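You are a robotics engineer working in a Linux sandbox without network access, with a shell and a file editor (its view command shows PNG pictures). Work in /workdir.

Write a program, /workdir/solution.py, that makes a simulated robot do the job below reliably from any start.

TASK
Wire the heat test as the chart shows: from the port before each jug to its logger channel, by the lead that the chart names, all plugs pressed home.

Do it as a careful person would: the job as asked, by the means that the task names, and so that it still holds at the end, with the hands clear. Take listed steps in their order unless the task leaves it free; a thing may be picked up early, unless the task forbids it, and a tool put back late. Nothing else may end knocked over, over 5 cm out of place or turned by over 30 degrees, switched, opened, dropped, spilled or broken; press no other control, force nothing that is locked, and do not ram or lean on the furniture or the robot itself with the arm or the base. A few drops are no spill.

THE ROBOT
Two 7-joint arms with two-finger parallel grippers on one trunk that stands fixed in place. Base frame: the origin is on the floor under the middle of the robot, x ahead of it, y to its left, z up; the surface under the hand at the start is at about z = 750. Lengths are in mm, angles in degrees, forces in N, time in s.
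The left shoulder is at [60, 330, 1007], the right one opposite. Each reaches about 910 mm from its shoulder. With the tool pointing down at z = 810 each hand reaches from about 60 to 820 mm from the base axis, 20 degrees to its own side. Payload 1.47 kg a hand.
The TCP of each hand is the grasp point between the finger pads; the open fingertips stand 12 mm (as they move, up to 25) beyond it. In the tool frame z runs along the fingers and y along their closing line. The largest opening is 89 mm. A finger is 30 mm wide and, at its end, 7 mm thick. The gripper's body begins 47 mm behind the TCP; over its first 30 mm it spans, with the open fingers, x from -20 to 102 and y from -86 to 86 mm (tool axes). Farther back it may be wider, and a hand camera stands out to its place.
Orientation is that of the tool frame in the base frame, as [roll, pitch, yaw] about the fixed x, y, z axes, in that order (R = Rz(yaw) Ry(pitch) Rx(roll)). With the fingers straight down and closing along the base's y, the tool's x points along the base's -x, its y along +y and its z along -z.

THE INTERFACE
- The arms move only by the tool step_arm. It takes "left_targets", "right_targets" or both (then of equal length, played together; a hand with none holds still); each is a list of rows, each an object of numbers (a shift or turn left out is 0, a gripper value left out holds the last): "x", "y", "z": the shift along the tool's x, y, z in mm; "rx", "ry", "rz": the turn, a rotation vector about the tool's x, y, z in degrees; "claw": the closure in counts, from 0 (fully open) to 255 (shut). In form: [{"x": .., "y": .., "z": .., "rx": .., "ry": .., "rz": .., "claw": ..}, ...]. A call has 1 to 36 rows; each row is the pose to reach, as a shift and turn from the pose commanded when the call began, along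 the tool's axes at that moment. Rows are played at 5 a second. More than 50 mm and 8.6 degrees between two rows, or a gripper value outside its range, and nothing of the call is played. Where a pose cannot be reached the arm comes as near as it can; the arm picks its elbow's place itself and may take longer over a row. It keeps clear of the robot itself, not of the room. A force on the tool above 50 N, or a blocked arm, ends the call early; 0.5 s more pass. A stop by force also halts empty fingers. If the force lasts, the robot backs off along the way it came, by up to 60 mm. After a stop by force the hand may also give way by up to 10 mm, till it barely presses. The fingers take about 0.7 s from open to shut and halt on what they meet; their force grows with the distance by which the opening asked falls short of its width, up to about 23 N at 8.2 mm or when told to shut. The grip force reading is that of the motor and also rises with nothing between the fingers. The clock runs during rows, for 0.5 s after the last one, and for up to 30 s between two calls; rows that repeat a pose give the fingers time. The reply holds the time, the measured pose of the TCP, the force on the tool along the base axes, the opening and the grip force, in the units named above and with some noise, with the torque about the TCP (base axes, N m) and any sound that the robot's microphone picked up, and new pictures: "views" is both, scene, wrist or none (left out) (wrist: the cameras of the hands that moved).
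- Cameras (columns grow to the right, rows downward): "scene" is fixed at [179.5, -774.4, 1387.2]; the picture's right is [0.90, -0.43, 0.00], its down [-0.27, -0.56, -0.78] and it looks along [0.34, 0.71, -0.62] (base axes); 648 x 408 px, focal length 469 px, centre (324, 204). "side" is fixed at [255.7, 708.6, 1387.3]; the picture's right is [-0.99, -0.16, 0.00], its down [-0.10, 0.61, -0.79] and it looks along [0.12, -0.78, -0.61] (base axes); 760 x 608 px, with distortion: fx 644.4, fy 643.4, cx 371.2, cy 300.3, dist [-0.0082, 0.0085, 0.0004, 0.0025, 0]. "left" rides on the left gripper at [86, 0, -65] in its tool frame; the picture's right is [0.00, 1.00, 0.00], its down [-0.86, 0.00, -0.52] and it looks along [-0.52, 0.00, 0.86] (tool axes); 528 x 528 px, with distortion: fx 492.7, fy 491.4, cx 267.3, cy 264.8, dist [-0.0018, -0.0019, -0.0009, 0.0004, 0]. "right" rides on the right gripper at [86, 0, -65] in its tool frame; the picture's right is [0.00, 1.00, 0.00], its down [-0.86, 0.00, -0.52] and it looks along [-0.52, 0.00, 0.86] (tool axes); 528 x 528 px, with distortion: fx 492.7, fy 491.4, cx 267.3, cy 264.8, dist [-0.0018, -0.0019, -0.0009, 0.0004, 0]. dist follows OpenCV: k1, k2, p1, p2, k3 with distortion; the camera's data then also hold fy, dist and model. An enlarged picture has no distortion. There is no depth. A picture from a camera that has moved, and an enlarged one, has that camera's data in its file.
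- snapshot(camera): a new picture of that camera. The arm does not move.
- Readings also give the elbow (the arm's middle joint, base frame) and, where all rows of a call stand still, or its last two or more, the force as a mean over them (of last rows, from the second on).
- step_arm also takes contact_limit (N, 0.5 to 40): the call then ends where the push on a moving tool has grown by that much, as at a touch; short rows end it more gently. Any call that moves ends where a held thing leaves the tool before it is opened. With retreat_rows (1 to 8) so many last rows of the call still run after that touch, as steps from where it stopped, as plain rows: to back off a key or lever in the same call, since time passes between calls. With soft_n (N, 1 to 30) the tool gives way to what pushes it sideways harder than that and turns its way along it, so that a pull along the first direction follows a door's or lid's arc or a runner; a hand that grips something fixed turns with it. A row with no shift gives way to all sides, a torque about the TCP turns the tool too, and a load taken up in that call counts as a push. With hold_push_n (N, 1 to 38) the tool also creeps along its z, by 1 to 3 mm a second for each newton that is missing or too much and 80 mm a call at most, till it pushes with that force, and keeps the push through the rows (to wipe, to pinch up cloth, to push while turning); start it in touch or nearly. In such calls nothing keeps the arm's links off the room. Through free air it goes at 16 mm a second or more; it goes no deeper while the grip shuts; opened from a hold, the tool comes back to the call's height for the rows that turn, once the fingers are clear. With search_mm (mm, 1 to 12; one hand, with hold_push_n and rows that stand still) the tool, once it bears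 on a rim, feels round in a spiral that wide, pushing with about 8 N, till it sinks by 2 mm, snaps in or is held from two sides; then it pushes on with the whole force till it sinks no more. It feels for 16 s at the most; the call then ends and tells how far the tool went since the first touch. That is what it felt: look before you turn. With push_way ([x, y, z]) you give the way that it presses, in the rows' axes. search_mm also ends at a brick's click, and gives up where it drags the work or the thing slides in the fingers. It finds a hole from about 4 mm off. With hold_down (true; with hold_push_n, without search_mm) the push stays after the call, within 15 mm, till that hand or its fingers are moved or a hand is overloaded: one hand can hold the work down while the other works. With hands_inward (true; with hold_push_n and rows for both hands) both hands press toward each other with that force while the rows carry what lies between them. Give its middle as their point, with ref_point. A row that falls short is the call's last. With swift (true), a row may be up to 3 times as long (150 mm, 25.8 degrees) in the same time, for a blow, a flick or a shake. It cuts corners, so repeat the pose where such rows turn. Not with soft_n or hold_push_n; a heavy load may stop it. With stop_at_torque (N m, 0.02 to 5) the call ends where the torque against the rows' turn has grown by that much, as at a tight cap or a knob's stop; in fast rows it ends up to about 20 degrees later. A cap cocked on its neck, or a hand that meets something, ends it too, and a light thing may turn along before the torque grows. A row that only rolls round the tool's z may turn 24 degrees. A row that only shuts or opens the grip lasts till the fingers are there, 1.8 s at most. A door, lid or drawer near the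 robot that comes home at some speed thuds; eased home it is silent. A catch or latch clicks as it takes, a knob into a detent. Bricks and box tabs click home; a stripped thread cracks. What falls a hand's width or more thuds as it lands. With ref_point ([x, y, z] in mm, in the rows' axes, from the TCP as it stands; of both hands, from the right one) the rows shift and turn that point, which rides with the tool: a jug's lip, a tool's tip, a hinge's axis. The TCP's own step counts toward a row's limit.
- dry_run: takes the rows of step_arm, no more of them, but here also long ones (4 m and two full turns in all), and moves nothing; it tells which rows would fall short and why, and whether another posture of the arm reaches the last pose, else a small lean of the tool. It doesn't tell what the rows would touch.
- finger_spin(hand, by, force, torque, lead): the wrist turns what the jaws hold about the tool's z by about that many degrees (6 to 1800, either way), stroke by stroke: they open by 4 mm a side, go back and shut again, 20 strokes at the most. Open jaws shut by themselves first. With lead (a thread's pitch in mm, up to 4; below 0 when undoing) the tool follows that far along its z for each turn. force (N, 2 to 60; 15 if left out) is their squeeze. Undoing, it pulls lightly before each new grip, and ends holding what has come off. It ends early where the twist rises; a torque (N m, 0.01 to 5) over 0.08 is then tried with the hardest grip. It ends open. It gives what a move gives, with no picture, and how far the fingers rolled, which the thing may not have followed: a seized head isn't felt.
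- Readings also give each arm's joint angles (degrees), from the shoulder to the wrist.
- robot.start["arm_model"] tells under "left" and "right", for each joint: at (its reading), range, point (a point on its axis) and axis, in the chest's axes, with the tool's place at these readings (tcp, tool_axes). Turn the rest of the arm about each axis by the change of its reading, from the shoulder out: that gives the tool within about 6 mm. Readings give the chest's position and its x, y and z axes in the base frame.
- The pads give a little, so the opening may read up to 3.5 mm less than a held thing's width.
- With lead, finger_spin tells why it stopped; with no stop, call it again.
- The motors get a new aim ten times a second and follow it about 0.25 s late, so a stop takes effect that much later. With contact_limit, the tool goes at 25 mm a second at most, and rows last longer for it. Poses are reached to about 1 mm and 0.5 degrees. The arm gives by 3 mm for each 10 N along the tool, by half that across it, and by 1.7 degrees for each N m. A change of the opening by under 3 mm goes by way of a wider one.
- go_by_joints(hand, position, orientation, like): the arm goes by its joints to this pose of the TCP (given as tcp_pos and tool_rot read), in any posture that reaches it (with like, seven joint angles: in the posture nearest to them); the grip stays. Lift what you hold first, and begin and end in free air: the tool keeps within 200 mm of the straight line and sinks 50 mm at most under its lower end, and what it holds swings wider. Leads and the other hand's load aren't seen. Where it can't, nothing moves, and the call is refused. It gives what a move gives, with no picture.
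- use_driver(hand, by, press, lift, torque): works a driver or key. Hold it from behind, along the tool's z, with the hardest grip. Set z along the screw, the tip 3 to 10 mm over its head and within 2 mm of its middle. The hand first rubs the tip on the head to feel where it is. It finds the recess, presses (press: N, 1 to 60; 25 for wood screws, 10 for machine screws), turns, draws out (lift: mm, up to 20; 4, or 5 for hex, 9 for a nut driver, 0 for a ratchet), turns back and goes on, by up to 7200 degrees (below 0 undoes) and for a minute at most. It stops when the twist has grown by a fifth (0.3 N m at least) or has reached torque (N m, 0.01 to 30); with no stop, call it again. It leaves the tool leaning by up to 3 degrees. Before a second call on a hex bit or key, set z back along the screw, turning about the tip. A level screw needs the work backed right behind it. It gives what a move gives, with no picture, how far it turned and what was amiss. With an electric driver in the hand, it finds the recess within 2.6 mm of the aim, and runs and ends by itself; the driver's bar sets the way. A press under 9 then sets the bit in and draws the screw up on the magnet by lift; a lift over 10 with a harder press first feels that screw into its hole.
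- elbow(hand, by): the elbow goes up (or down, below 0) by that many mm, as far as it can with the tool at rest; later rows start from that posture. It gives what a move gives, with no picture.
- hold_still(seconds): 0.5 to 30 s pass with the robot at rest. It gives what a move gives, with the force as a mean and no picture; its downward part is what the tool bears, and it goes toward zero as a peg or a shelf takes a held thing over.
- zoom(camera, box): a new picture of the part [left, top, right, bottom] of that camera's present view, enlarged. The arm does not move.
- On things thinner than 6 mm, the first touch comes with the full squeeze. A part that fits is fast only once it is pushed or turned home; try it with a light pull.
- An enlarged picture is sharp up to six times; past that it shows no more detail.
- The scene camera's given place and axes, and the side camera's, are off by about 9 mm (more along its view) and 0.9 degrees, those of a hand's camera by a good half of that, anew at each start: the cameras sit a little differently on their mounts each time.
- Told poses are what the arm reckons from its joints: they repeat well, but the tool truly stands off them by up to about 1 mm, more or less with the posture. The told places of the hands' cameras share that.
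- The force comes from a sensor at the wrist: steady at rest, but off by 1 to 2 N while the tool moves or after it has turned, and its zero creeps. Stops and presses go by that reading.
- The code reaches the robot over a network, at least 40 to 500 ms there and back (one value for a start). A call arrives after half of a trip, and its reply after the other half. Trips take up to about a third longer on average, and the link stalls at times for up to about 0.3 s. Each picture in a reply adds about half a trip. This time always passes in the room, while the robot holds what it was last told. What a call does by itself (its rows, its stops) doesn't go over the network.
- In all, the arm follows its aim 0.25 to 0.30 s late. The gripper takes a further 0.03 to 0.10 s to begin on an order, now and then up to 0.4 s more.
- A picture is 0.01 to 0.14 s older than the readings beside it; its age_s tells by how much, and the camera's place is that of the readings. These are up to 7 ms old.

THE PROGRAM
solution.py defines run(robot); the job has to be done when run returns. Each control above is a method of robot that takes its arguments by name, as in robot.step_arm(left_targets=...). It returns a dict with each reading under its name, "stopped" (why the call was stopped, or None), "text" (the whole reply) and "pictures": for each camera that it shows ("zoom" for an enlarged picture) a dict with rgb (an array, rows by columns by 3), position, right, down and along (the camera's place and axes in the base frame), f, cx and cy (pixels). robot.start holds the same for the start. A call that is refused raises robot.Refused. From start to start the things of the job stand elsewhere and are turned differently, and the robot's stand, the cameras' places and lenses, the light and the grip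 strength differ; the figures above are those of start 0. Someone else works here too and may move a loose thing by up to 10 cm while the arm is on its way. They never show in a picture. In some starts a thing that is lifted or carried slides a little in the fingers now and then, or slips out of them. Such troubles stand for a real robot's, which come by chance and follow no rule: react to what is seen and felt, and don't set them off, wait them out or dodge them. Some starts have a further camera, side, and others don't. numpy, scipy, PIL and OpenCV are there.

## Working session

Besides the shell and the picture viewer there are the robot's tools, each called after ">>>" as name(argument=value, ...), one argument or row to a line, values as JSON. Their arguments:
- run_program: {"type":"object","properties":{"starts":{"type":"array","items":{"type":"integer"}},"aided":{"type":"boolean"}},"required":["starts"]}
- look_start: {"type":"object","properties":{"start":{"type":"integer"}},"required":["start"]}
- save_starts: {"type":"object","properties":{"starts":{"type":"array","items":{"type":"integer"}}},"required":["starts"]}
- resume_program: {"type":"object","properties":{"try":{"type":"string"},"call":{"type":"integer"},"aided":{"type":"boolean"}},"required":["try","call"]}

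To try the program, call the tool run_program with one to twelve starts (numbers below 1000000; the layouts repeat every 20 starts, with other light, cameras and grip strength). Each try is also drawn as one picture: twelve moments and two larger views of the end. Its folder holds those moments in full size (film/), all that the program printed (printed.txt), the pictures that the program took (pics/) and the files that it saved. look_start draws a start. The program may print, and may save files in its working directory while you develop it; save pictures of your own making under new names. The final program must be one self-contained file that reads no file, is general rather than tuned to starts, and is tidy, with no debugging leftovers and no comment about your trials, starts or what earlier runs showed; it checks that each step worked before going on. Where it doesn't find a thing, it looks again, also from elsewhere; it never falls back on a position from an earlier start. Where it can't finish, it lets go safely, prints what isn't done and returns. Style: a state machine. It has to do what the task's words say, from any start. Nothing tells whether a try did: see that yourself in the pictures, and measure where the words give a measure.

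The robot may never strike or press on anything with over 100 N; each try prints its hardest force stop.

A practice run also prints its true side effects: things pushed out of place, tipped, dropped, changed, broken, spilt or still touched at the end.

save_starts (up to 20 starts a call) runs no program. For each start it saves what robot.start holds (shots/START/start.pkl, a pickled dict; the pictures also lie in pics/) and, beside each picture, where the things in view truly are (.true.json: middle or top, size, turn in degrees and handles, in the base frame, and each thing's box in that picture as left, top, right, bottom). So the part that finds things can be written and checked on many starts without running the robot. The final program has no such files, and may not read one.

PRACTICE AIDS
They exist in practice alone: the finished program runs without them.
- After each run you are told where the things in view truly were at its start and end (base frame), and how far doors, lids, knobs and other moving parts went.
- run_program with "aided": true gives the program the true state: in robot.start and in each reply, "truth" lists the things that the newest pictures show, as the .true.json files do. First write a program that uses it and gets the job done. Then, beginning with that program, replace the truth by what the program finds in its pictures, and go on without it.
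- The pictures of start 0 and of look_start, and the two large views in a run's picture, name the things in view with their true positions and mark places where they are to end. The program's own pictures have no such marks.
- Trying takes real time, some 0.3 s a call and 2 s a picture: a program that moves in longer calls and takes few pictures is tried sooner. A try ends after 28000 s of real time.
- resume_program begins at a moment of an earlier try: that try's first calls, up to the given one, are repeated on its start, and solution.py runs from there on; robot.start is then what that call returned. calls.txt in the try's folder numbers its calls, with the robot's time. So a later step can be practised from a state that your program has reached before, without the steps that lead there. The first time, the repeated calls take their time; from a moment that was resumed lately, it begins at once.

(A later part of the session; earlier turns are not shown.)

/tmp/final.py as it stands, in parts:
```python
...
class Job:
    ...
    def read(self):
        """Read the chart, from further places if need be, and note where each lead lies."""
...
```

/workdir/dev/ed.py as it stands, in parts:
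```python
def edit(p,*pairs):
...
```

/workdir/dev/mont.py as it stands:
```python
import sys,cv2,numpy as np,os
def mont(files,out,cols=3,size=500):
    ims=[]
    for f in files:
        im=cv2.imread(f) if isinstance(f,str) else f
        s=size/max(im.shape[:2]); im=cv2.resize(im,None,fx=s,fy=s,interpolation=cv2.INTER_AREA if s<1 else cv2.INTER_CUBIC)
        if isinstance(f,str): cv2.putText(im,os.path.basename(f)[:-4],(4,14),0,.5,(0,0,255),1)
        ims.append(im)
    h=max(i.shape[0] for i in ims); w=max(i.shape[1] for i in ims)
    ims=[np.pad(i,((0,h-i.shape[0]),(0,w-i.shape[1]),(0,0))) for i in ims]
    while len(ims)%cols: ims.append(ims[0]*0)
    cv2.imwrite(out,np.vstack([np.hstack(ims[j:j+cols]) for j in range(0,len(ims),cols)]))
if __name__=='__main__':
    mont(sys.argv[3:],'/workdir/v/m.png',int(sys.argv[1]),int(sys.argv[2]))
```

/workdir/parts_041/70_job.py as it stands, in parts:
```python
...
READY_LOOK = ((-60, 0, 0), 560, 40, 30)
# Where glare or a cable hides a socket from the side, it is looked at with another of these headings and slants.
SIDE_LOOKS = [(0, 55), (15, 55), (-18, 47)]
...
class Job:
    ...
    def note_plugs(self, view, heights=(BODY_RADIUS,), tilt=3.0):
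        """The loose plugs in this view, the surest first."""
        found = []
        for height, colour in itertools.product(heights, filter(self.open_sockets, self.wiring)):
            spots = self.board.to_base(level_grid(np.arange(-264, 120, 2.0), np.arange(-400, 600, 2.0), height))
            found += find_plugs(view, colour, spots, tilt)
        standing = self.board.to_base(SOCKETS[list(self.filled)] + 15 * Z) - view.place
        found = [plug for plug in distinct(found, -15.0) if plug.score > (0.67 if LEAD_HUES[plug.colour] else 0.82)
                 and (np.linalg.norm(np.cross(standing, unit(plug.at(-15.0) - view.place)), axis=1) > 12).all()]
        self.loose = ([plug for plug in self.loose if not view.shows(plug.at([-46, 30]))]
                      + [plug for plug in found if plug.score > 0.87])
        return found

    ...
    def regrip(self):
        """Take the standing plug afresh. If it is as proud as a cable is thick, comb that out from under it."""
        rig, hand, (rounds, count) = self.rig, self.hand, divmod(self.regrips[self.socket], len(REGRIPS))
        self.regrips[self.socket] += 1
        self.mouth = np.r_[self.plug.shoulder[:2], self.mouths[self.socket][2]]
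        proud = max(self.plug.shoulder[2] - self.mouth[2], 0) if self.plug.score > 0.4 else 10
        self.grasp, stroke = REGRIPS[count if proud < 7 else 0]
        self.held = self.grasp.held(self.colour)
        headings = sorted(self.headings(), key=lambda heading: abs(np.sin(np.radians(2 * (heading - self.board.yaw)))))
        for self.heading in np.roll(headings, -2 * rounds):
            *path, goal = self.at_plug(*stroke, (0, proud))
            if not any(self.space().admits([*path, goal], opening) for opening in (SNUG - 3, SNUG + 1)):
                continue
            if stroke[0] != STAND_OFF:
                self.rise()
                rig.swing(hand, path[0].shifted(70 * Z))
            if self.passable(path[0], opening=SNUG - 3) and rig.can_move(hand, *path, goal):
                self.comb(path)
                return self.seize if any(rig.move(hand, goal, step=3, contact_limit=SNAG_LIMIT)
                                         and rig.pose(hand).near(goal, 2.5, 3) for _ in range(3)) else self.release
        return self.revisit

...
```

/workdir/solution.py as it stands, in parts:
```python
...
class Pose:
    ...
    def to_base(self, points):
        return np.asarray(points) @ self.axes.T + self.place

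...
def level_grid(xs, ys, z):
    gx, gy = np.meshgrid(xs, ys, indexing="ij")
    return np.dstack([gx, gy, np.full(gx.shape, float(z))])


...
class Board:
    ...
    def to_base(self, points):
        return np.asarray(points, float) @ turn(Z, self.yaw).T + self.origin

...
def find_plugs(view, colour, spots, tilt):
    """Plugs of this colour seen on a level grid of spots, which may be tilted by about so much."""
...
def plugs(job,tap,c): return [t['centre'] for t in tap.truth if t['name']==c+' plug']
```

```bash
cd /workdir && cat dev/x_drop.py; cat parts/*.py > /tmp/final.py; python3 - <<'EOF'
import ast,re,collections
src=open('/tmp/final.py').read(); t=ast.parse(src)
print('long',[i+1 for i,l in enumerate(src.splitlines()) if len(l)>120], len(src.splitlines()))
words=collections.Counter(re.findall(r'\w+',src))
names=set()
for n in ast.walk(t):
    if isinstance(n,(ast.FunctionDef,ast.ClassDef)): names.add(n.name)
    if isinstance(n,ast.Name) and isinstance(n.ctx,ast.Store): names.add(n.id)
    if isinstance(n,ast.alias): names.add(n.asname or n.name)
    if isinstance(n,ast.arg): names.add(n.arg)
    if isinstance(n,ast.Attribute) and isinstance(n.ctx,ast.Store): names.add(n.attr)
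print([n for n in names if words[n]<2])
EOF
```

```text
import random as _rnd
_R=None; _n=Counter()
def after(job,tap,name):
    global _R
    if _R is None: _R=_rnd.Random(int(tap.start['left_tcp_pos'][0]*10+tap.start['right_tcp_pos'][1]*1000))
    rig,h=job.rig,job.hand
    if name in('lift','carry') and job.holds() and _n['d']<3 and _R.random()<(.1 if name=='lift' else .3):
        _n['d']+=1
        if name=='carry':
            k=_R.random()
            rig.move(h,job.over_socket(45*Z+k*turn(Z,job.board.yaw)@[-70,0,10]))
        print('DROP',name,job.colour,job.socket); print('== DROP',file=tap.f)
        rig.grip(h,26); tap.hold_still(seconds=1); rig.grip(h,0)
long [] 1454
[]
```

```bash
cd /workdir && cat parts/*.py dev/tap.py dev/x_drop.py > solution.py
```

```text
(no output)
```

>>> run_program(
  starts=[124,126,129,130,134],
)

```text
start 124: the program ran to its end; ended at 1266 s after 694 calls; force stops 0; side effects: none; picture: runs/042_start124/film.png
truly, at the start (base frame, mm): yellow lead middle [354.0, 74.0, 753.0]; yellow plug middle [339.0, 358.0, 757.0], turned 3.0 degrees; yellow plug middle [366.0, -211.0, 757.0], turned -178.0 degrees; white lead middle [384.0, -13.0, 753.0]; white plug middle [383.0, 272.0, 757.0], turned 0.0 degrees; white plug middle [381.0, -298.0, 757.0], turned 179.0 degrees; orange lead middle [434.0, -50.0, 753.0]; orange plug middle [435.0, 235.0, 757.0], turned 0.0 degrees; orange plug middle [428.0, -335.0, 757.0], turned 179.0 degrees; purple lead middle [462.0, 75.0, 753.0]; purple plug middle [436.0, 359.0, 757.0], turned 5.0 degrees; purple plug middle [482.0, -209.0, 757.0], turned -176.0 degrees
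truly, at the end (base frame, mm): yellow lead middle [534.0, 107.0, 811.0]; yellow plug middle [539.0, 255.0, 793.0], turned -23.0 degrees; yellow plug middle [567.0, 25.0, 809.0], turned -173.0 degrees; white lead middle [567.0, -26.0, 836.0]; white plug middle [539.0, 145.0, 793.0], turned -92.0 degrees; white plug middle [567.0, -65.0, 809.0], turned 168.0 degrees; orange lead middle [549.0, -71.0, 828.0]; orange plug middle [567.0, 55.0, 809.0], turned -16.0 degrees; orange plug middle [539.0, -185.0, 793.0], turned 150.0 degrees; purple lead middle [608.0, -140.0, 799.0]; purple plug middle [567.0, -35.0, 809.0], turned -18.0 degrees; purple plug middle [539.0, -295.0, 793.0], turned 150.0 degrees; brass guide bush middle [640.0, 660.0, 763.0], turned -90.0 degrees; grey spacer middle [620.0, 790.0, 772.0], turned -90.0 degrees; brass guide bush middle [700.0, 660.0, 763.0], turned -90.0 degrees
DROP carry white 7
DROP lift orange 0
survey calibrate read choose 
purple OK; purple OK; white close_in plan aim pinch lift carry align back_off choose 
white close_in plan choose 
white close_in plan choose 
white close_in plan choose 
orange OK; orange close_in plan aim pinch lift carry align back_off choose 
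orange OK; yellow OK; yellow OK; white close_in plan aim pinch lift lay_down choose 
white OK; white close_in plan aim pinch lift carry align enter press release verify regrip seize press release verify regrip seize press release revisit verify regrip seize press release revisit verify regrip seize press release verify withdraw choose revisit verify regrip seize press release verify withdraw choose inspect finish | t 1265.5 calls 694 pics 92 {'rip': 3, 'snap': 8} -0.8/1.06 -1.0/1.08 0.2/1.13 0.6/1.15 -0.8/1.14 0.4/1.11 -0.5/0.90 3.1/0.99 2.8/0.95 3.3/0.98 3.5/1.05 -1.3/0.94 -0.1/0.77 0.4/0.93

start 126: the program ran to its end; ended at 1023 s after 606 calls; force stops 0; side effects: none; picture: runs/042_start126/film.png
truly, at the start (base frame, mm): yellow lead middle [280.0, -89.0, 753.0]; yellow plug middle [285.0, 196.0, 757.0], turned -1.0 degrees; yellow plug middle [270.0, -374.0, 757.0], turned 178.0 degrees; white lead middle [333.0, -92.0, 753.0]; white plug middle [321.0, 193.0, 757.0], turned 2.0 degrees; white plug middle [341.0, -377.0, 757.0], turned -179.0 degrees; orange lead middle [371.0, -5.0, 753.0]; orange plug middle [359.0, 279.0, 757.0], turned 2.0 degrees; orange plug middle [378.0, -290.0, 757.0], turned -179.0 degrees; purple lead middle [423.0, -109.0, 753.0]; purple plug middle [422.0, 176.0, 757.0], turned 0.0 degrees; purple plug middle [419.0, -394.0, 757.0], turned 179.0 degrees
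truly, at the end (base frame, mm): yellow lead middle [488.0, 62.0, 817.0]; yellow plug middle [489.0, 205.0, 793.0], turned -23.0 degrees; yellow plug middle [517.0, -25.0, 809.0], turned -174.0 degrees; white lead middle [469.0, -50.0, 813.0]; white plug middle [489.0, 95.0, 793.0], turned -24.0 degrees; white plug middle [517.0, -115.0, 809.0], turned -105.0 degrees; orange lead middle [473.0, -96.0, 808.0]; orange plug middle [517.0, 5.0, 809.0], turned 21.0 degrees; orange plug middle [489.0, -235.0, 793.0], turned 153.0 degrees; purple lead middle [558.0, -200.0, 816.0]; purple plug middle [517.0, -85.0, 809.0], turned -21.0 degrees; purple plug middle [489.0, -345.0, 793.0], turned 163.0 degrees; brass guide bush middle [590.0, 610.0, 763.0], turned -90.0 degrees; brass guide bush middle [650.0, 610.0, 763.0], turned -90.0 degrees
DROP lift white 4
DROP carry white 4
DROP lift white 4
survey calibrate read choose 
purple OK; purple OK; white OK; white close_in plan aim pinch lift carry align back_off choose 
white close_in plan aim pinch lift carry align back_off choose 
white close_in plan aim pinch lift back_off lay_down choose 
white close_in plan aim pinch lift back_off lay_down choose 
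white close_in plan aim pinch lift carry align back_off choose 
white OK; orange close_in plan aim pinch lift carry align enter align enter press release verify regrip seize press release verify withdraw choose 
orange close_in plan aim pinch lift carry align enter align enter press release verify withdraw choose 
yellow OK; yellow OK inspect finish | t 1023.1 calls 606 pics 81 {'rip': 3, 'snap': 8} -0.0/1.07 0.2/1.19 -0.5/1.00 0.1/0.93 1.3/1.12 0.4/1.11 -0.2/1.03 0.8/1.21 -0.2/0.89

start 129: the program ran to its end; ended at 1027 s after 558 calls; force stops 0; side effects: none; picture: runs/042_start129/film.png
truly, at the start (base frame, mm): yellow lead middle [242.0, 76.0, 753.0]; yellow plug middle [240.0, 361.0, 757.0], turned 0.0 degrees; yellow plug middle [239.0, -209.0, 757.0], turned 179.0 degrees; white lead middle [272.0, -23.0, 753.0]; white plug middle [276.0, 262.0, 757.0], turned -1.0 degrees; white plug middle [263.0, -308.0, 757.0], turned 178.0 degrees; orange lead middle [316.0, 43.0, 753.0]; orange plug middle [311.0, 328.0, 757.0], turned 1.0 degrees; orange plug middle [316.0, -242.0, 757.0], turned 180.0 degrees; purple lead middle [381.0, 85.0, 753.0]; purple plug middle [380.0, 370.0, 757.0], turned 0.0 degrees; purple plug middle [378.0, -200.0, 757.0], turned 179.0 degrees
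truly, at the end (base frame, mm): yellow lead middle [463.0, 164.0, 822.0]; yellow plug middle [439.0, 305.0, 793.0], turned -23.0 degrees; yellow plug middle [467.0, 75.0, 809.0], turned -178.0 degrees; white lead middle [411.0, 74.0, 812.0]; white plug middle [439.0, 195.0, 793.0], turned -77.0 degrees; white plug middle [467.0, -15.0, 809.0], turned 131.0 degrees; orange lead middle [423.0, 4.0, 812.0]; orange plug middle [467.0, 105.0, 809.0], turned -5.0 degrees; orange plug middle [439.0, -135.0, 793.0], turned -175.0 degrees; purple lead middle [460.0, -97.0, 821.0]; purple plug middle [467.0, 15.0, 809.0], turned -25.0 degrees; purple plug middle [439.0, -245.0, 793.0], turned -158.0 degrees; brass guide bush middle [540.0, 710.0, 763.0], turned -90.0 degrees; grey spacer middle [520.0, 840.0, 772.0], turned -90.0 degrees; brass guide bush middle [600.0, 710.0, 763.0], turned -90.0 degrees; grey spacer middle [595.0, 840.0, 772.0], turned -90.0 degrees
DROP carry purple 9
DROP carry white 7
DROP carry orange 8
survey calibrate read choose 
purple close_in plan aim pinch lift lay_down choose 
purple close_in plan aim pinch lift carry align back_off choose 
purple OK; purple OK; white close_in plan aim pinch lift carry align back_off choose 
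white close_in plan aim pinch lift back_off lay_down choose 
white OK; white OK; orange close_in plan aim pinch lift carry align back_off choose 
orange close_in plan aim pinch lift lay_down choose 
orange OK; orange OK; yellow OK; yellow OK inspect finish | t 1027.3 calls 558 pics 84 {'rip': 3, 'thud': 2, 'snap': 8} -0.5/1.12 0.2/1.15 -0.2/0.70 0.1/0.89 0.1/1.16 -0.6/1.18 -0.4/1.16 0.2/0.92

start 130: the program ran to its end; ended at 1113 s after 612 calls; force stops 0; side effects: none; picture: runs/042_start130/film.png
truly, at the start (base frame, mm): yellow lead middle [388.0, -65.0, 753.0]; yellow plug middle [381.0, 220.0, 757.0], turned 1.0 degrees; yellow plug middle [391.0, -350.0, 757.0], turned -180.0 degrees; white lead middle [445.0, -47.0, 753.0]; white plug middle [438.0, 237.0, 757.0], turned 1.0 degrees; white plug middle [447.0, -332.0, 757.0], turned -180.0 degrees; orange lead middle [482.0, -62.0, 753.0]; orange plug middle [480.0, 223.0, 757.0], turned 1.0 degrees; orange plug middle [480.0, -347.0, 757.0], turned 179.0 degrees; purple lead middle [516.0, -70.0, 753.0]; purple plug middle [513.0, 215.0, 757.0], turned 1.0 degrees; purple plug middle [514.0, -355.0, 757.0], turned 180.0 degrees
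truly, at the end (base frame, mm): yellow lead middle [594.0, 77.0, 825.0]; yellow plug middle [589.0, 205.0, 793.0], turned -73.0 degrees; yellow plug middle [617.0, -25.0, 809.0], turned -113.0 degrees; white lead middle [585.0, -43.0, 816.0]; white plug middle [589.0, 95.0, 793.0], turned -26.0 degrees; white plug middle [617.0, -115.0, 809.0], turned 167.0 degrees; orange lead middle [610.0, -79.0, 843.0]; orange plug middle [617.0, 5.0, 809.0], turned -5.0 degrees; orange plug middle [589.0, -235.0, 793.0], turned -175.0 degrees; purple lead middle [657.0, -203.0, 814.0]; purple plug middle [617.0, -85.0, 809.0], turned -18.0 degrees; purple plug middle [589.0, -345.0, 793.0], turned 148.0 degrees; grey spacer middle [670.0, 740.0, 772.0], turned -90.0 degrees; brass guide bush middle [690.0, 610.0, 763.0], turned -90.0 degrees
DROP carry orange 8
DROP lift yellow 6
DROP carry yellow 6
survey calibrate read choose 
purple OK; purple OK; white OK; white OK; orange close_in plan aim pinch lift carry align back_off choose 
orange close_in choose 
orange close_in plan aim pinch lift lay_down choose 
orange OK; orange OK; yellow close_in plan aim pinch lift carry align back_off choose 
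yellow close_in plan aim pinch lift carry align back_off choose 
yellow close_in plan aim pinch lift lay_down choose 
yellow OK; yellow close_in plan aim pinch lift carry align enter press release verify regrip seize press release verify regrip seize press release revisit verify withdraw choose revisit verify regrip seize press release verify withdraw choose inspect finish | t 1112.6 calls 612 pics 82 {'rip': 4, 'snap': 8, 'thud': 2} -1.1/1.10 -0.7/1.14 0.1/0.76 0.1/0.97 0.3/1.15 0.4/1.04 0.3/1.23 2.7/1.04 2.9/1.12 0.4/1.11 0.3/1.06 -0.2/1.18

start 134: the program ran to its end; ended at 913 s after 523 calls; force stops 0; side effects: none; picture: runs/042_start134/film.png
truly, at the start (base frame, mm): yellow lead middle [392.0, 64.0, 753.0]; yellow plug middle [389.0, 348.0, 757.0], turned 1.0 degrees; yellow plug middle [391.0, -221.0, 757.0], turned 180.0 degrees; white lead middle [436.0, -59.0, 753.0]; white plug middle [429.0, 226.0, 757.0], turned 2.0 degrees; white plug middle [439.0, -344.0, 757.0], turned -180.0 degrees; orange lead middle [474.0, 40.0, 753.0]; orange plug middle [477.0, 325.0, 757.0], turned 0.0 degrees; orange plug middle [467.0, -245.0, 757.0], turned 178.0 degrees; purple lead middle [537.0, -70.0, 753.0]; purple plug middle [536.0, 215.0, 757.0], turned 0.0 degrees; purple plug middle [533.0, -355.0, 757.0], turned 179.0 degrees
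truly, at the end (base frame, mm): yellow lead middle [589.0, 114.0, 815.0]; yellow plug middle [589.0, 255.0, 793.0], turned -23.0 degrees; yellow plug middle [617.0, 25.0, 809.0], turned -176.0 degrees; white lead middle [579.0, 12.0, 814.0]; white plug middle [589.0, 145.0, 793.0], turned -23.0 degrees; white plug middle [617.0, -65.0, 809.0], turned 166.0 degrees; orange lead middle [566.0, -35.0, 839.0]; orange plug middle [617.0, 55.0, 809.0], turned -106.0 degrees; orange plug middle [589.0, -185.0, 793.0], turned 150.0 degrees; purple lead middle [658.0, -149.0, 815.0]; purple plug middle [617.0, -35.0, 809.0], turned -19.0 degrees; purple plug middle [589.0, -295.0, 793.0], turned 166.0 degrees; brass guide bush middle [690.0, 660.0, 763.0], turned -90.0 degrees; grey spacer middle [670.0, 790.0, 772.0], turned -90.0 degrees
DROP lift purple 9
DROP carry orange 0
survey calibrate read choose 
purple close_in plan aim pinch lift lay_down choose 
purple close_in plan aim pinch lift carry align back_off choose 
purple OK; purple OK; white OK; white OK; orange OK; orange close_in plan aim pinch lift carry align back_off choose 
orange close_in plan aim pinch lift lay_down choose 
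orange OK; yellow OK; yellow OK inspect finish | t 913.2 calls 523 pics 76 {'rip': 3, 'snap': 8} -0.6/1.13 -0.5/1.17 -0.5/0.68 -0.1/0.93 0.1/1.20 -0.9/1.02 -0.2/1.20 -0.1/1.19
```

```bash
cd /workdir && cat > /tmp/e.py <<'EOF'
exec(open('dev/ed.py').read())
edit('parts/70_job.py',
('''        headings = sorted(self.headings(), key=lambda heading: abs(np.sin(np.radians(2 * (heading - self.board.yaw)))))
''','''        # The headings squarest to the board come first; each round of regrips begins with another.
        headings = sorted(self.headings(), key=lambda heading: abs(np.sin(np.radians(2 * (heading - self.board.yaw)))))
'''),
('''            spots = self.board.to_base(level_grid(np.arange(-264, 120, 2.0), np.arange(-400, 600, 2.0), height))
            found += find_plugs(view, colour, spots, tilt)
''','''            found += find_plugs(view, colour, self.board.to_base(level_grid(*TABLE_SPOTS, height)), tilt)
'''),
('''# Where glare or a cable hides''','''# The x and y, in the board's frame, of the spots on the table that are searched for plugs.
TABLE_SPOTS = np.arange(-264, 120, 2.0), np.arange(-400, 600, 2.0)
# Where glare or a cable hides'''))
EOF
python3 /tmp/e.py; cat parts/*.py > solution.py; python3 -c "import solution" && awk 'length>120' solution.py | wc -l; grep -n -i "open(\|pickle\|debug\|truth\|trial" solution.py; rm -rf __pycache__; ls runs | sed 's/.*start//' | sort -n | uniq | tail -20 | tr '\n' ' '; md5sum solution.py
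```

```text
0
111 113 114 115 116 117 118 119 120 121 122 123 124 125 126 127 128 129 130 134 ec55503145836ed650af08062e2fc690  solution.py
```

>>> run_program(
  starts=[140,141,142,143,144,145,146,147,148,149],
)

```text
start 140: the program ran to its end; ended at 769 s after 415 calls; force stops 0; side effects: none; picture: runs/043_start140/film.png
truly, at the start (base frame, mm): yellow lead middle [246.0, -57.0, 753.0]; yellow plug middle [233.0, 228.0, 757.0], turned 3.0 degrees; yellow plug middle [254.0, -342.0, 757.0], turned -178.0 degrees; white lead middle [291.0, -81.0, 753.0]; white plug middle [286.0, 204.0, 757.0], turned 1.0 degrees; white plug middle [292.0, -366.0, 757.0], turned -180.0 degrees; orange lead middle [332.0, -62.0, 753.0]; orange plug middle [330.0, 223.0, 757.0], turned 1.0 degrees; orange plug middle [330.0, -347.0, 757.0], turned 179.0 degrees; purple lead middle [375.0, 1.0, 753.0]; purple plug middle [371.0, 286.0, 757.0], turned 1.0 degrees; purple plug middle [374.0, -284.0, 757.0], turned 180.0 degrees
truly, at the end (base frame, mm): yellow lead middle [436.0, 65.0, 820.0]; yellow plug middle [439.0, 205.0, 793.0], turned -25.0 degrees; yellow plug middle [467.0, -25.0, 809.0], turned -175.0 degrees; white lead middle [434.0, -49.0, 816.0]; white plug middle [439.0, 95.0, 794.0], turned -25.0 degrees; white plug middle [467.0, -115.0, 809.0], turned 167.0 degrees; orange lead middle [490.0, -84.0, 848.0]; orange plug middle [467.0, 5.0, 809.0], turned -6.0 degrees; orange plug middle [439.0, -235.0, 793.0], turned 177.0 degrees; purple lead middle [507.0, -201.0, 815.0]; purple plug middle [467.0, -85.0, 809.0], turned -43.0 degrees; purple plug middle [439.0, -345.0, 793.0], turned 173.0 degrees; grey spacer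 middle [520.0, 740.0, 772.0], turned -90.0 degrees; brass guide bush middle [540.0, 610.0, 763.0], turned -90.0 degrees; brass guide bush middle [600.0, 610.0, 763.0], turned -90.0 degrees; grey spacer middle [595.0, 740.0, 772.0], turned -90.0 degrees

start 141: the program ran to its end; ended at 696 s after 393 calls; force stops 0; side effects: none; picture: runs/043_start141/film.png
truly, at the start (base frame, mm): yellow lead middle [405.0, 148.0, 753.0]; yellow plug middle [407.0, 432.0, 757.0], turned 178.0 degrees; yellow plug middle [416.0, -135.0, 758.0], turned -5.0 degrees; white lead middle [438.0, -5.0, 754.0]; white plug middle [515.0, 263.0, 757.0], turned 157.0 degrees; white plug middle [429.0, -286.0, 757.0], turned 1.0 degrees; orange lead middle [489.0, 116.0, 753.0]; orange plug middle [497.0, 401.0, 757.0], turned -2.0 degrees; orange plug middle [476.0, -169.0, 757.0], turned 177.0 degrees; purple lead middle [523.0, -10.0, 753.0]; purple plug middle [533.0, 274.0, 757.0], turned 177.0 degrees; purple plug middle [513.0, -295.0, 757.0], turned -2.0 degrees
truly, at the end (base frame, mm): yellow lead middle [586.0, 162.0, 840.0]; yellow plug middle [589.0, 305.0, 793.0], turned -148.0 degrees; yellow plug middle [617.0, 75.0, 809.0], turned -50.0 degrees; white lead middle [564.0, 52.0, 802.0]; white plug middle [589.0, 195.0, 793.0], turned -60.0 degrees; white plug middle [617.0, -15.0, 809.0], turned -146.0 degrees; orange lead middle [570.0, 20.0, 806.0]; orange plug middle [617.0, 105.0, 809.0], turned -25.0 degrees; orange plug middle [589.0, -135.0, 793.0], turned 165.0 degrees; purple lead middle [657.0, -99.0, 816.0]; purple plug middle [617.0, 15.0, 809.0], turned -35.0 degrees; purple plug middle [589.0, -245.0, 793.0], turned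 -180.0 degrees; brass guide bush middle [690.0, 710.0, 763.0], turned -90.0 degrees

start 142: the program ran to its end; ended at 996 s after 536 calls; force stops 0; side effects: none; picture: runs/043_start142/film.png
truly, at the start (base frame, mm): yellow lead middle [295.0, -57.0, 753.0]; yellow plug middle [298.0, 228.0, 757.0], turned -1.0 degrees; yellow plug middle [287.0, -342.0, 757.0], turned 178.0 degrees; white lead middle [340.0, -34.0, 753.0]; white plug middle [338.0, 251.0, 757.0], turned 1.0 degrees; white plug middle [338.0, -319.0, 757.0], turned 179.0 degrees; orange lead middle [374.0, 84.0, 753.0]; orange plug middle [361.0, 368.0, 757.0], turned 3.0 degrees; orange plug middle [383.0, -201.0, 757.0], turned -178.0 degrees; purple lead middle [437.0, -73.0, 753.0]; purple plug middle [438.0, 212.0, 757.0], turned 0.0 degrees; purple plug middle [431.0, -357.0, 757.0], turned 179.0 degrees
truly, at the end (base frame, mm): yellow lead middle [487.0, 116.0, 822.0]; yellow plug middle [489.0, 255.0, 793.0], turned -24.0 degrees; yellow plug middle [517.0, 25.0, 809.0], turned -176.0 degrees; white lead middle [493.0, 6.0, 821.0]; white plug middle [489.0, 145.0, 793.0], turned -26.0 degrees; white plug middle [517.0, -65.0, 809.0], turned 170.0 degrees; orange lead middle [538.0, -40.0, 850.0]; orange plug middle [517.0, 55.0, 809.0], turned -4.0 degrees; orange plug middle [489.0, -185.0, 793.0], turned 148.0 degrees; purple lead middle [556.0, -154.0, 818.0]; purple plug middle [517.0, -35.0, 809.0], turned -39.0 degrees; purple plug middle [489.0, -295.0, 793.0], turned 131.0 degrees; brass guide bush middle [590.0, 660.0, 763.0], turned -90.0 degrees; grey spacer middle [570.0, 790.0, 772.0], turned -90.0 degrees; brass guide bush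 middle [650.0, 660.0, 763.0], turned -90.0 degrees; grey spacer middle [645.0, 790.0, 772.0], turned -90.0 degrees

start 143: the program ran to its end; ended at 668 s after 404 calls; force stops 0; side effects: none; picture: runs/043_start143/film.png
truly, at the start (base frame, mm): yellow lead middle [348.0, -87.0, 753.0]; yellow plug middle [352.0, 198.0, 757.0], turned -1.0 degrees; yellow plug middle [338.0, -372.0, 757.0], turned 178.0 degrees; white lead middle [389.0, -149.0, 753.0]; white plug middle [391.0, 136.0, 757.0], turned 0.0 degrees; white plug middle [383.0, -434.0, 757.0], turned 179.0 degrees; orange lead middle [434.0, -103.0, 753.0]; orange plug middle [438.0, 182.0, 757.0], turned -1.0 degrees; orange plug middle [426.0, -388.0, 757.0], turned 178.0 degrees; purple lead middle [470.0, -173.0, 753.0]; purple plug middle [472.0, 112.0, 757.0], turned 0.0 degrees; purple plug middle [463.0, -458.0, 757.0], turned 179.0 degrees; wiring chart middle [887.0, -9.0, 926.0], turned -82.0 degrees
truly, at the end (base frame, mm): yellow lead middle [536.0, 16.0, 822.0]; yellow plug middle [539.0, 155.0, 793.0], turned -24.0 degrees; yellow plug middle [567.0, -75.0, 809.0], turned -178.0 degrees; white lead middle [544.0, -98.0, 822.0]; white plug middle [539.0, 45.0, 793.0], turned -24.0 degrees; white plug middle [567.0, -165.0, 809.0], turned 167.0 degrees; orange lead middle [586.0, -146.0, 852.0]; orange plug middle [567.0, -45.0, 809.0], turned -3.0 degrees; orange plug middle [539.0, -285.0, 793.0], turned 148.0 degrees; purple lead middle [608.0, -249.0, 816.0]; purple plug middle [567.0, -135.0, 809.0], turned -17.0 degrees; purple plug middle [539.0, -395.0, 793.0], turned 161.0 degrees; grey spacer middle [620.0, 690.0, 772.0], turned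 -90.0 degrees; brass guide bush middle [640.0, 560.0, 763.0], turned -90.0 degrees; grey spacer middle [695.0, 690.0, 772.0], turned -90.0 degrees; brass guide bush middle [700.0, 560.0, 763.0], turned -90.0 degrees

start 144: the program ran to its end; ended at 813 s after 427 calls; force stops 0; side effects: none; picture: runs/043_start144/film.png
truly, at the start (base frame, mm): yellow lead middle [354.0, 74.0, 753.0]; yellow plug middle [339.0, 358.0, 757.0], turned 3.0 degrees; yellow plug middle [366.0, -211.0, 757.0], turned -178.0 degrees; white lead middle [384.0, -13.0, 753.0]; white plug middle [383.0, 272.0, 757.0], turned 0.0 degrees; white plug middle [381.0, -298.0, 757.0], turned 179.0 degrees; orange lead middle [434.0, -50.0, 753.0]; orange plug middle [435.0, 235.0, 757.0], turned 0.0 degrees; orange plug middle [428.0, -335.0, 757.0], turned 179.0 degrees; purple lead middle [462.0, 75.0, 753.0]; purple plug middle [436.0, 359.0, 757.0], turned 5.0 degrees; purple plug middle [482.0, -209.0, 757.0], turned -176.0 degrees
truly, at the end (base frame, mm): yellow lead middle [537.0, 116.0, 822.0]; yellow plug middle [539.0, 255.0, 793.0], turned -24.0 degrees; yellow plug middle [567.0, 25.0, 809.0], turned -174.0 degrees; white lead middle [536.0, 3.0, 817.0]; white plug middle [539.0, 145.0, 793.0], turned -23.0 degrees; white plug middle [567.0, -65.0, 809.0], turned 167.0 degrees; orange lead middle [587.0, -53.0, 848.0]; orange plug middle [567.0, 55.0, 809.0], turned -5.0 degrees; orange plug middle [539.0, -185.0, 793.0], turned 149.0 degrees; purple lead middle [607.0, -153.0, 814.0]; purple plug middle [567.0, -35.0, 809.0], turned -21.0 degrees; purple plug middle [539.0, -295.0, 793.0], turned 150.0 degrees; brass guide bush middle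 [640.0, 660.0, 763.0], turned -90.0 degrees; grey spacer middle [620.0, 790.0, 772.0], turned -90.0 degrees; brass guide bush middle [700.0, 660.0, 763.0], turned -90.0 degrees

start 145: the program ran to its end; ended at 1277 s after 757 calls; force stops 0; side effects: none; picture: runs/043_start145/film.png
truly, at the start (base frame, mm): yellow lead middle [322.0, 109.0, 753.0]; yellow plug middle [381.0, 387.0, 757.0], turned -11.0 degrees; yellow plug middle [259.0, -169.0, 757.0], turned 172.0 degrees; white lead middle [285.0, -11.0, 753.0]; white plug middle [271.0, 272.0, 757.0], turned 3.0 degrees; white plug middle [291.0, -293.0, 757.0], turned 175.0 degrees; orange lead middle [336.0, 7.0, 753.0]; orange plug middle [324.0, 289.0, 757.0], turned 5.0 degrees; orange plug middle [331.0, -278.0, 757.0], turned 180.0 degrees; purple lead middle [384.0, -15.0, 753.0]; purple plug middle [375.0, 270.0, 757.0], turned 2.0 degrees; purple plug middle [388.0, -300.0, 757.0], turned -179.0 degrees
truly, at the end (base frame, mm): yellow lead middle [437.0, 96.0, 827.0]; yellow plug middle [439.0, 255.0, 793.0], turned -160.0 degrees; yellow plug middle [467.0, 25.0, 809.0], turned -15.0 degrees; white lead middle [421.0, 19.0, 809.0]; white plug middle [439.0, 145.0, 793.0], turned -23.0 degrees; white plug middle [467.0, -65.0, 809.0], turned -158.0 degrees; orange lead middle [435.0, -16.0, 802.0]; orange plug middle [478.0, 102.0, 766.0], turned -91.0 degrees; orange plug middle [439.0, -185.0, 793.0], turned 150.0 degrees; purple lead middle [507.0, -151.0, 816.0]; purple plug middle [467.0, -35.0, 809.0], turned -42.0 degrees; purple plug middle [439.0, -295.0, 793.0], turned 175.0 degrees; brass guide bush middle [540.0, 660.0, 763.0], turned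 -90.0 degrees; grey spacer middle [520.0, 790.0, 772.0], turned -90.0 degrees; brass guide bush middle [600.0, 660.0, 763.0], turned -90.0 degrees; grey spacer middle [595.0, 790.0, 772.0], turned -90.0 degrees
Not done: the orange lead is not home in channel 1.

start 146: the program ran to its end; ended at 760 s after 402 calls; force stops 0; side effects: none; picture: runs/043_start146/film.png
truly, at the start (base frame, mm): yellow lead middle [280.0, -89.0, 753.0]; yellow plug middle [285.0, 196.0, 757.0], turned -1.0 degrees; yellow plug middle [270.0, -374.0, 757.0], turned 178.0 degrees; white lead middle [333.0, -92.0, 753.0]; white plug middle [321.0, 193.0, 757.0], turned 2.0 degrees; white plug middle [341.0, -377.0, 757.0], turned -179.0 degrees; orange lead middle [371.0, -5.0, 753.0]; orange plug middle [359.0, 279.0, 757.0], turned 2.0 degrees; orange plug middle [378.0, -290.0, 757.0], turned -179.0 degrees; purple lead middle [423.0, -109.0, 753.0]; purple plug middle [422.0, 176.0, 757.0], turned 0.0 degrees; purple plug middle [419.0, -394.0, 757.0], turned 179.0 degrees
truly, at the end (base frame, mm): yellow lead middle [486.0, 66.0, 821.0]; yellow plug middle [489.0, 205.0, 793.0], turned -23.0 degrees; yellow plug middle [517.0, -25.0, 809.0], turned -176.0 degrees; white lead middle [481.0, -38.0, 814.0]; white plug middle [489.0, 95.0, 793.0], turned -24.0 degrees; white plug middle [517.0, -115.0, 809.0], turned 169.0 degrees; orange lead middle [534.0, -87.0, 858.0]; orange plug middle [517.0, 5.0, 809.0], turned -3.0 degrees; orange plug middle [489.0, -235.0, 793.0], turned 150.0 degrees; purple lead middle [557.0, -202.0, 815.0]; purple plug middle [517.0, -85.0, 809.0], turned -23.0 degrees; purple plug middle [489.0, -345.0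, 793.0], turned 166.0 degrees; brass guide bush middle [650.0, 610.0, 763.0], turned -90.0 degrees

start 147: the program ran to its end; ended at 681 s after 407 calls; force stops 0; side effects: none; picture: runs/043_start147/film.png
truly, at the start (base frame, mm): yellow lead middle [310.0, 211.0, 753.0]; yellow plug middle [347.0, 493.0, 757.0], turned -9.0 degrees; yellow plug middle [259.0, -70.0, 757.0], turned 172.0 degrees; white lead middle [311.0, 53.0, 754.0]; white plug middle [290.0, 333.0, 757.0], turned 15.0 degrees; white plug middle [297.0, -231.0, 757.0], turned -180.0 degrees; orange lead middle [332.0, 88.0, 753.0]; orange plug middle [302.0, 367.0, 758.0], turned -150.0 degrees; orange plug middle [332.0, -197.0, 757.0], turned 0.0 degrees; purple lead middle [378.0, 111.0, 753.0]; purple plug middle [373.0, 396.0, 757.0], turned 1.0 degrees; purple plug middle [377.0, -174.0, 757.0], turned 180.0 degrees
truly, at the end (base frame, mm): yellow lead middle [435.0, 215.0, 821.0]; yellow plug middle [439.0, 355.0, 793.0], turned -23.0 degrees; yellow plug middle [467.0, 125.0, 809.0], turned -173.0 degrees; white lead middle [438.0, 101.0, 819.0]; white plug middle [439.0, 245.0, 793.0], turned -22.0 degrees; white plug middle [467.0, 35.0, 809.0], turned 167.0 degrees; orange lead middle [487.0, 59.0, 850.0]; orange plug middle [467.0, 155.0, 809.0], turned -4.0 degrees; orange plug middle [439.0, -85.0, 793.0], turned 168.0 degrees; purple lead middle [507.0, -49.0, 818.0]; purple plug middle [467.0, 65.0, 809.0], turned 13.0 degrees; purple plug middle [439.0, -195.0, 793.0], turned 128.0 degrees; brass guide bush middle [540.0, 760.0, 763.0], turned -90.0 degrees; brass guide bush middle [600.0, 760.0, 763.0], turned -90.0 degrees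; grey spacer middle [520.0, 890.0, 772.0], turned -90.0 degrees; black thumb nut middle [660.0, 765.0, 757.0], turned -90.0 degrees

start 148: the program ran to its end; ended at 796 s after 429 calls; force stops 0; side effects: none; picture: runs/043_start148/film.png
truly, at the start (base frame, mm): yellow lead middle [249.0, 58.0, 753.0]; yellow plug middle [236.0, 342.0, 757.0], turned 4.0 degrees; yellow plug middle [262.0, -227.0, 758.0], turned -10.0 degrees; white lead middle [258.0, -46.0, 754.0]; white plug middle [271.0, 238.0, 757.0], turned -2.0 degrees; white plug middle [240.0, -330.0, 757.0], turned 176.0 degrees; orange lead middle [323.0, 53.0, 753.0]; orange plug middle [307.0, 338.0, 757.0], turned 3.0 degrees; orange plug middle [334.0, -231.0, 757.0], turned -178.0 degrees; purple lead middle [374.0, -37.0, 753.0]; purple plug middle [357.0, 247.0, 757.0], turned 3.0 degrees; purple plug middle [386.0, -322.0, 757.0], turned -178.0 degrees; wiring chart middle [774.0, -109.0, 926.0], turned -90.0 degrees
truly, at the end (base frame, mm): yellow lead middle [429.0, 77.0, 816.0]; yellow plug middle [439.0, 255.0, 793.0], turned -42.0 degrees; yellow plug middle [467.0, 25.0, 809.0], turned -159.0 degrees; white lead middle [408.0, 18.0, 805.0]; white plug middle [439.0, 145.0, 793.0], turned -26.0 degrees; white plug middle [467.0, -65.0, 809.0], turned -174.0 degrees; orange lead middle [431.0, -36.0, 809.0]; orange plug middle [467.0, 55.0, 809.0], turned -24.0 degrees; orange plug middle [439.0, -185.0, 793.0], turned 150.0 degrees; purple lead middle [507.0, -147.0, 818.0]; purple plug middle [467.0, -35.0, 809.0], turned -28.0 degrees; purple plug middle [439.0, -295.0, 793.0], turned -172.0 degrees; brass guide bush middle [540.0, 660.0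, 763.0], turned -90.0 degrees; grey spacer middle [520.0, 790.0, 772.0], turned -90.0 degrees; brass guide bush middle [600.0, 660.0, 763.0], turned -90.0 degrees; grey spacer middle [595.0, 790.0, 772.0], turned -90.0 degrees

start 149: the program ran to its end; ended at 851 s after 416 calls; force stops 1, the hardest at 50 N; side effects: none; picture: runs/043_start149/film.png
truly, at the start (base frame, mm): yellow lead middle [242.0, 76.0, 753.0]; yellow plug middle [240.0, 361.0, 757.0], turned 0.0 degrees; yellow plug middle [239.0, -209.0, 757.0], turned 179.0 degrees; white lead middle [272.0, -23.0, 753.0]; white plug middle [276.0, 262.0, 757.0], turned -1.0 degrees; white plug middle [263.0, -308.0, 757.0], turned 178.0 degrees; orange lead middle [316.0, 43.0, 753.0]; orange plug middle [311.0, 328.0, 757.0], turned 1.0 degrees; orange plug middle [316.0, -242.0, 757.0], turned 180.0 degrees; purple lead middle [381.0, 85.0, 753.0]; purple plug middle [380.0, 370.0, 757.0], turned 0.0 degrees; purple plug middle [378.0, -200.0, 757.0], turned 179.0 degrees
truly, at the end (base frame, mm): yellow lead middle [436.0, 166.0, 821.0]; yellow plug middle [439.0, 305.0, 793.0], turned -23.0 degrees; yellow plug middle [467.0, 75.0, 809.0], turned -175.0 degrees; white lead middle [432.0, 61.0, 814.0]; white plug middle [439.0, 195.0, 793.0], turned -22.0 degrees; white plug middle [467.0, -15.0, 809.0], turned 170.0 degrees; orange lead middle [492.0, 23.0, 864.0]; orange plug middle [467.0, 105.0, 809.0], turned 9.0 degrees; orange plug middle [439.0, -135.0, 793.0], turned 152.0 degrees; purple lead middle [508.0, -96.0, 817.0]; purple plug middle [467.0, 15.0, 809.0], turned -18.0 degrees; purple plug middle [439.0, -245.0, 793.0], turned 178.0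 degrees; brass guide bush middle [540.0, 710.0, 763.0], turned -90.0 degrees; brass guide bush middle [600.0, 710.0, 763.0], turned -90.0 degrees; black thumb nut middle [660.0, 715.0, 757.0], turned -90.0 degrees
```

```bash
cd /workdir && cp solution.py solution_043.py && cp -r parts parts_043; ls runs/043_start145; ls runs/043_start145/pics | grep png | tr '\n' ' '; head -5 runs/043_start145/calls.txt; grep -n "snapshot\|zoom" runs/043_start145/calls.txt | awk '{printf "%s ", $0}' | cut -c1-600
```

```text
calls.txt
film
film.png
pics
printed.txt
solution.py
000_left.png 000_right.png 000_scene.png 000_side.png 007_left.png 012_left.png 015_left.png 019_left.png 023_left.png 030_right.png 035_right.png 038_right.png 042_right.png 046_right.png 051_right.png 055_right.png 060_right.png 078_zoom.png 080_right.png 097_right.png 108_left.png 112_left.png 117_left.png 129_left.png 132_left.png 139_left.png 156_left.png 159_left.png 165_left.png 176_zoom.png 178_left.png 194_left.png 203_left.png 206_left.png 212_left.png 223_zoom.png 225_left.png 240_left.png 249_right.png 252_right.png 257_right.png 268_zoom.png 271_right.png 285_right.png 293_right.png 296_right.png 301_right.png 313_zoom.png 315_right.png 330_right.png 340_left.png 343_left.png 348_left.png 359_left.png 362_left.png 367_left.png 378_left.png 381_left.png 386_left.png 397_zoom.png 399_left.png 407_left.png 410_left.png 413_left.png 417_left.png 423_left.png 433_left.png 437_left.png 440_left.png 445_right.png 448_right.png 454_left.png 458_left.png 461_left.png 466_right.png 469_right.png 472_right.png 475_right.png 481_left.png 484_left.png 487_left.png 491_left.png 496_left.png 499_left.png 504_left.png 515_zoom.png 517_left.png 531_left.png 540_right.png 543_right.png 548_right.png 558_zoom.png 560_right.png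 575_right.png 583_left.png 586_left.png 589_left.png 592_left.png 603_left.png 606_left.png 609_left.png 612_left.png 617_left.png 620_left.png 623_left.png 626_left.png 632_left.png 635_left.png 638_left.png 641_left.png 646_left.png 649_left.png 652_left.png 655_left.png 660_left.png 663_left.png 666_left.png 672_right.png 675_right.png 678_right.png 682_right.png 688_left.png 691_left.png 694_left.png 699_right.png 702_right.png 705_right.png 709_right.png 716_left.png 719_left.png 722_left.png 727_right.png 730_right.png 733_right.png 738_left.png 741_left.png 746_left.png 749_left.png 752_left.png 757_right.png 760_right.png 763_right.png 768_left.png 772_left.png 777_left.png 780_left.png 783_left.png 788_right.png 791_right.png 794_right.png 799_left.png 802_left.png 807_left.png 812_right.png 1 7.8 s go_by_joints
2 12.7 s go_by_joints
3 12.9 s dry_run
4 14.1 s step_arm
5 14.2 s snapshot
5:5 14.2 s snapshot 9:9 20.3 s snapshot 12:12 22.7 s snapshot 15:15 25.3 s snapshot 19:19 28.8 s snapshot 24:24 37.1 s snapshot 28:28 42.5 s snapshot 31:31 45.0 s snapshot 34:34 47.9 s snapshot 38:38 51.2 s snapshot 42:42 73.0 s snapshot 45:45 77.6 s snapshot 50:50 82.5 s snapshot 63:63 109.0 s zoom 65:65 111.7 s snapshot 79:79 134.0 s snapshot 88:88 152.9 s snapshot 91:91 158.6 s snapshot 96:96 164.2 s snapshot 106:106 186.1 s snapshot 109:109 191.5 s snapshot 115:115 208.1 s snapshot 129:129 242.9 s snapshot 132:132 249.2 s snapshot 137:137 254.0 s snapshot 147:147 279.0 s zoom 149:149 281.7
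```

View /workdir/runs/043_start145/film.png

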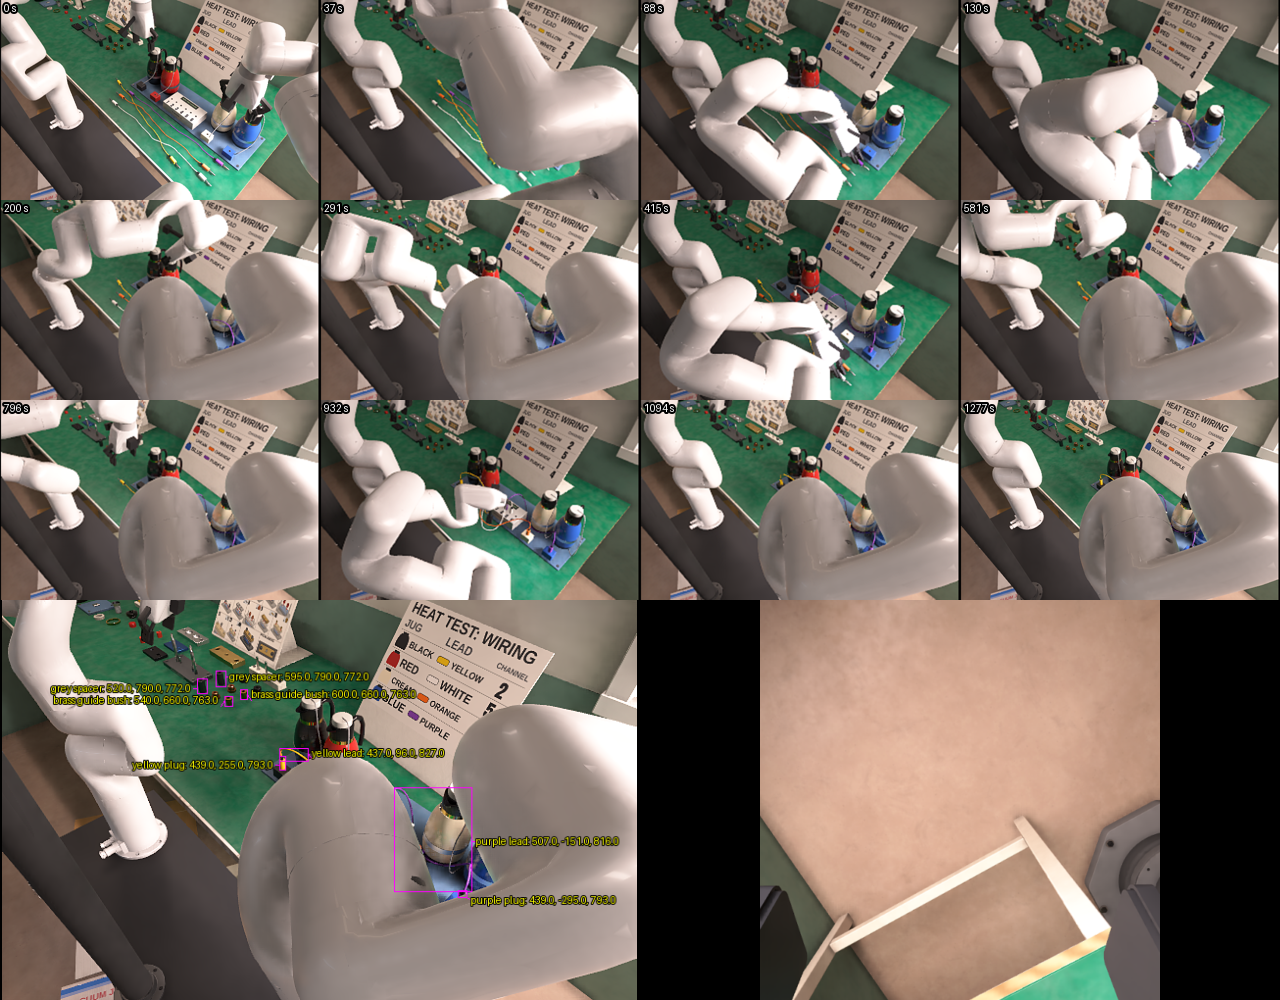

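```bash
cd /workdir && cat > dev/pm.py <<'EOF'
import sys,glob,cv2
sys.path.insert(0,'/workdir/dev')
from mont import mont
ims=[]
for n in sys.argv[4:]:
    f=glob.glob(f'runs/{sys.argv[1]}/pics/{n}_*.png')[0]; im=cv2.imread(f); cv2.putText(im,f.split('/')[-1],(4,18),0,.6,(0,0,255),2); ims.append(im)
mont(ims,'v/m.png',int(sys.argv[2]),int(sys.argv[3]))
EOF
python3 dev/pm.py 043_start145 5 360 340 343 348 359 362 367 378 381 386 397 399 407 417 423 433 454 458 592 612 626
```

```text
(no output)
```

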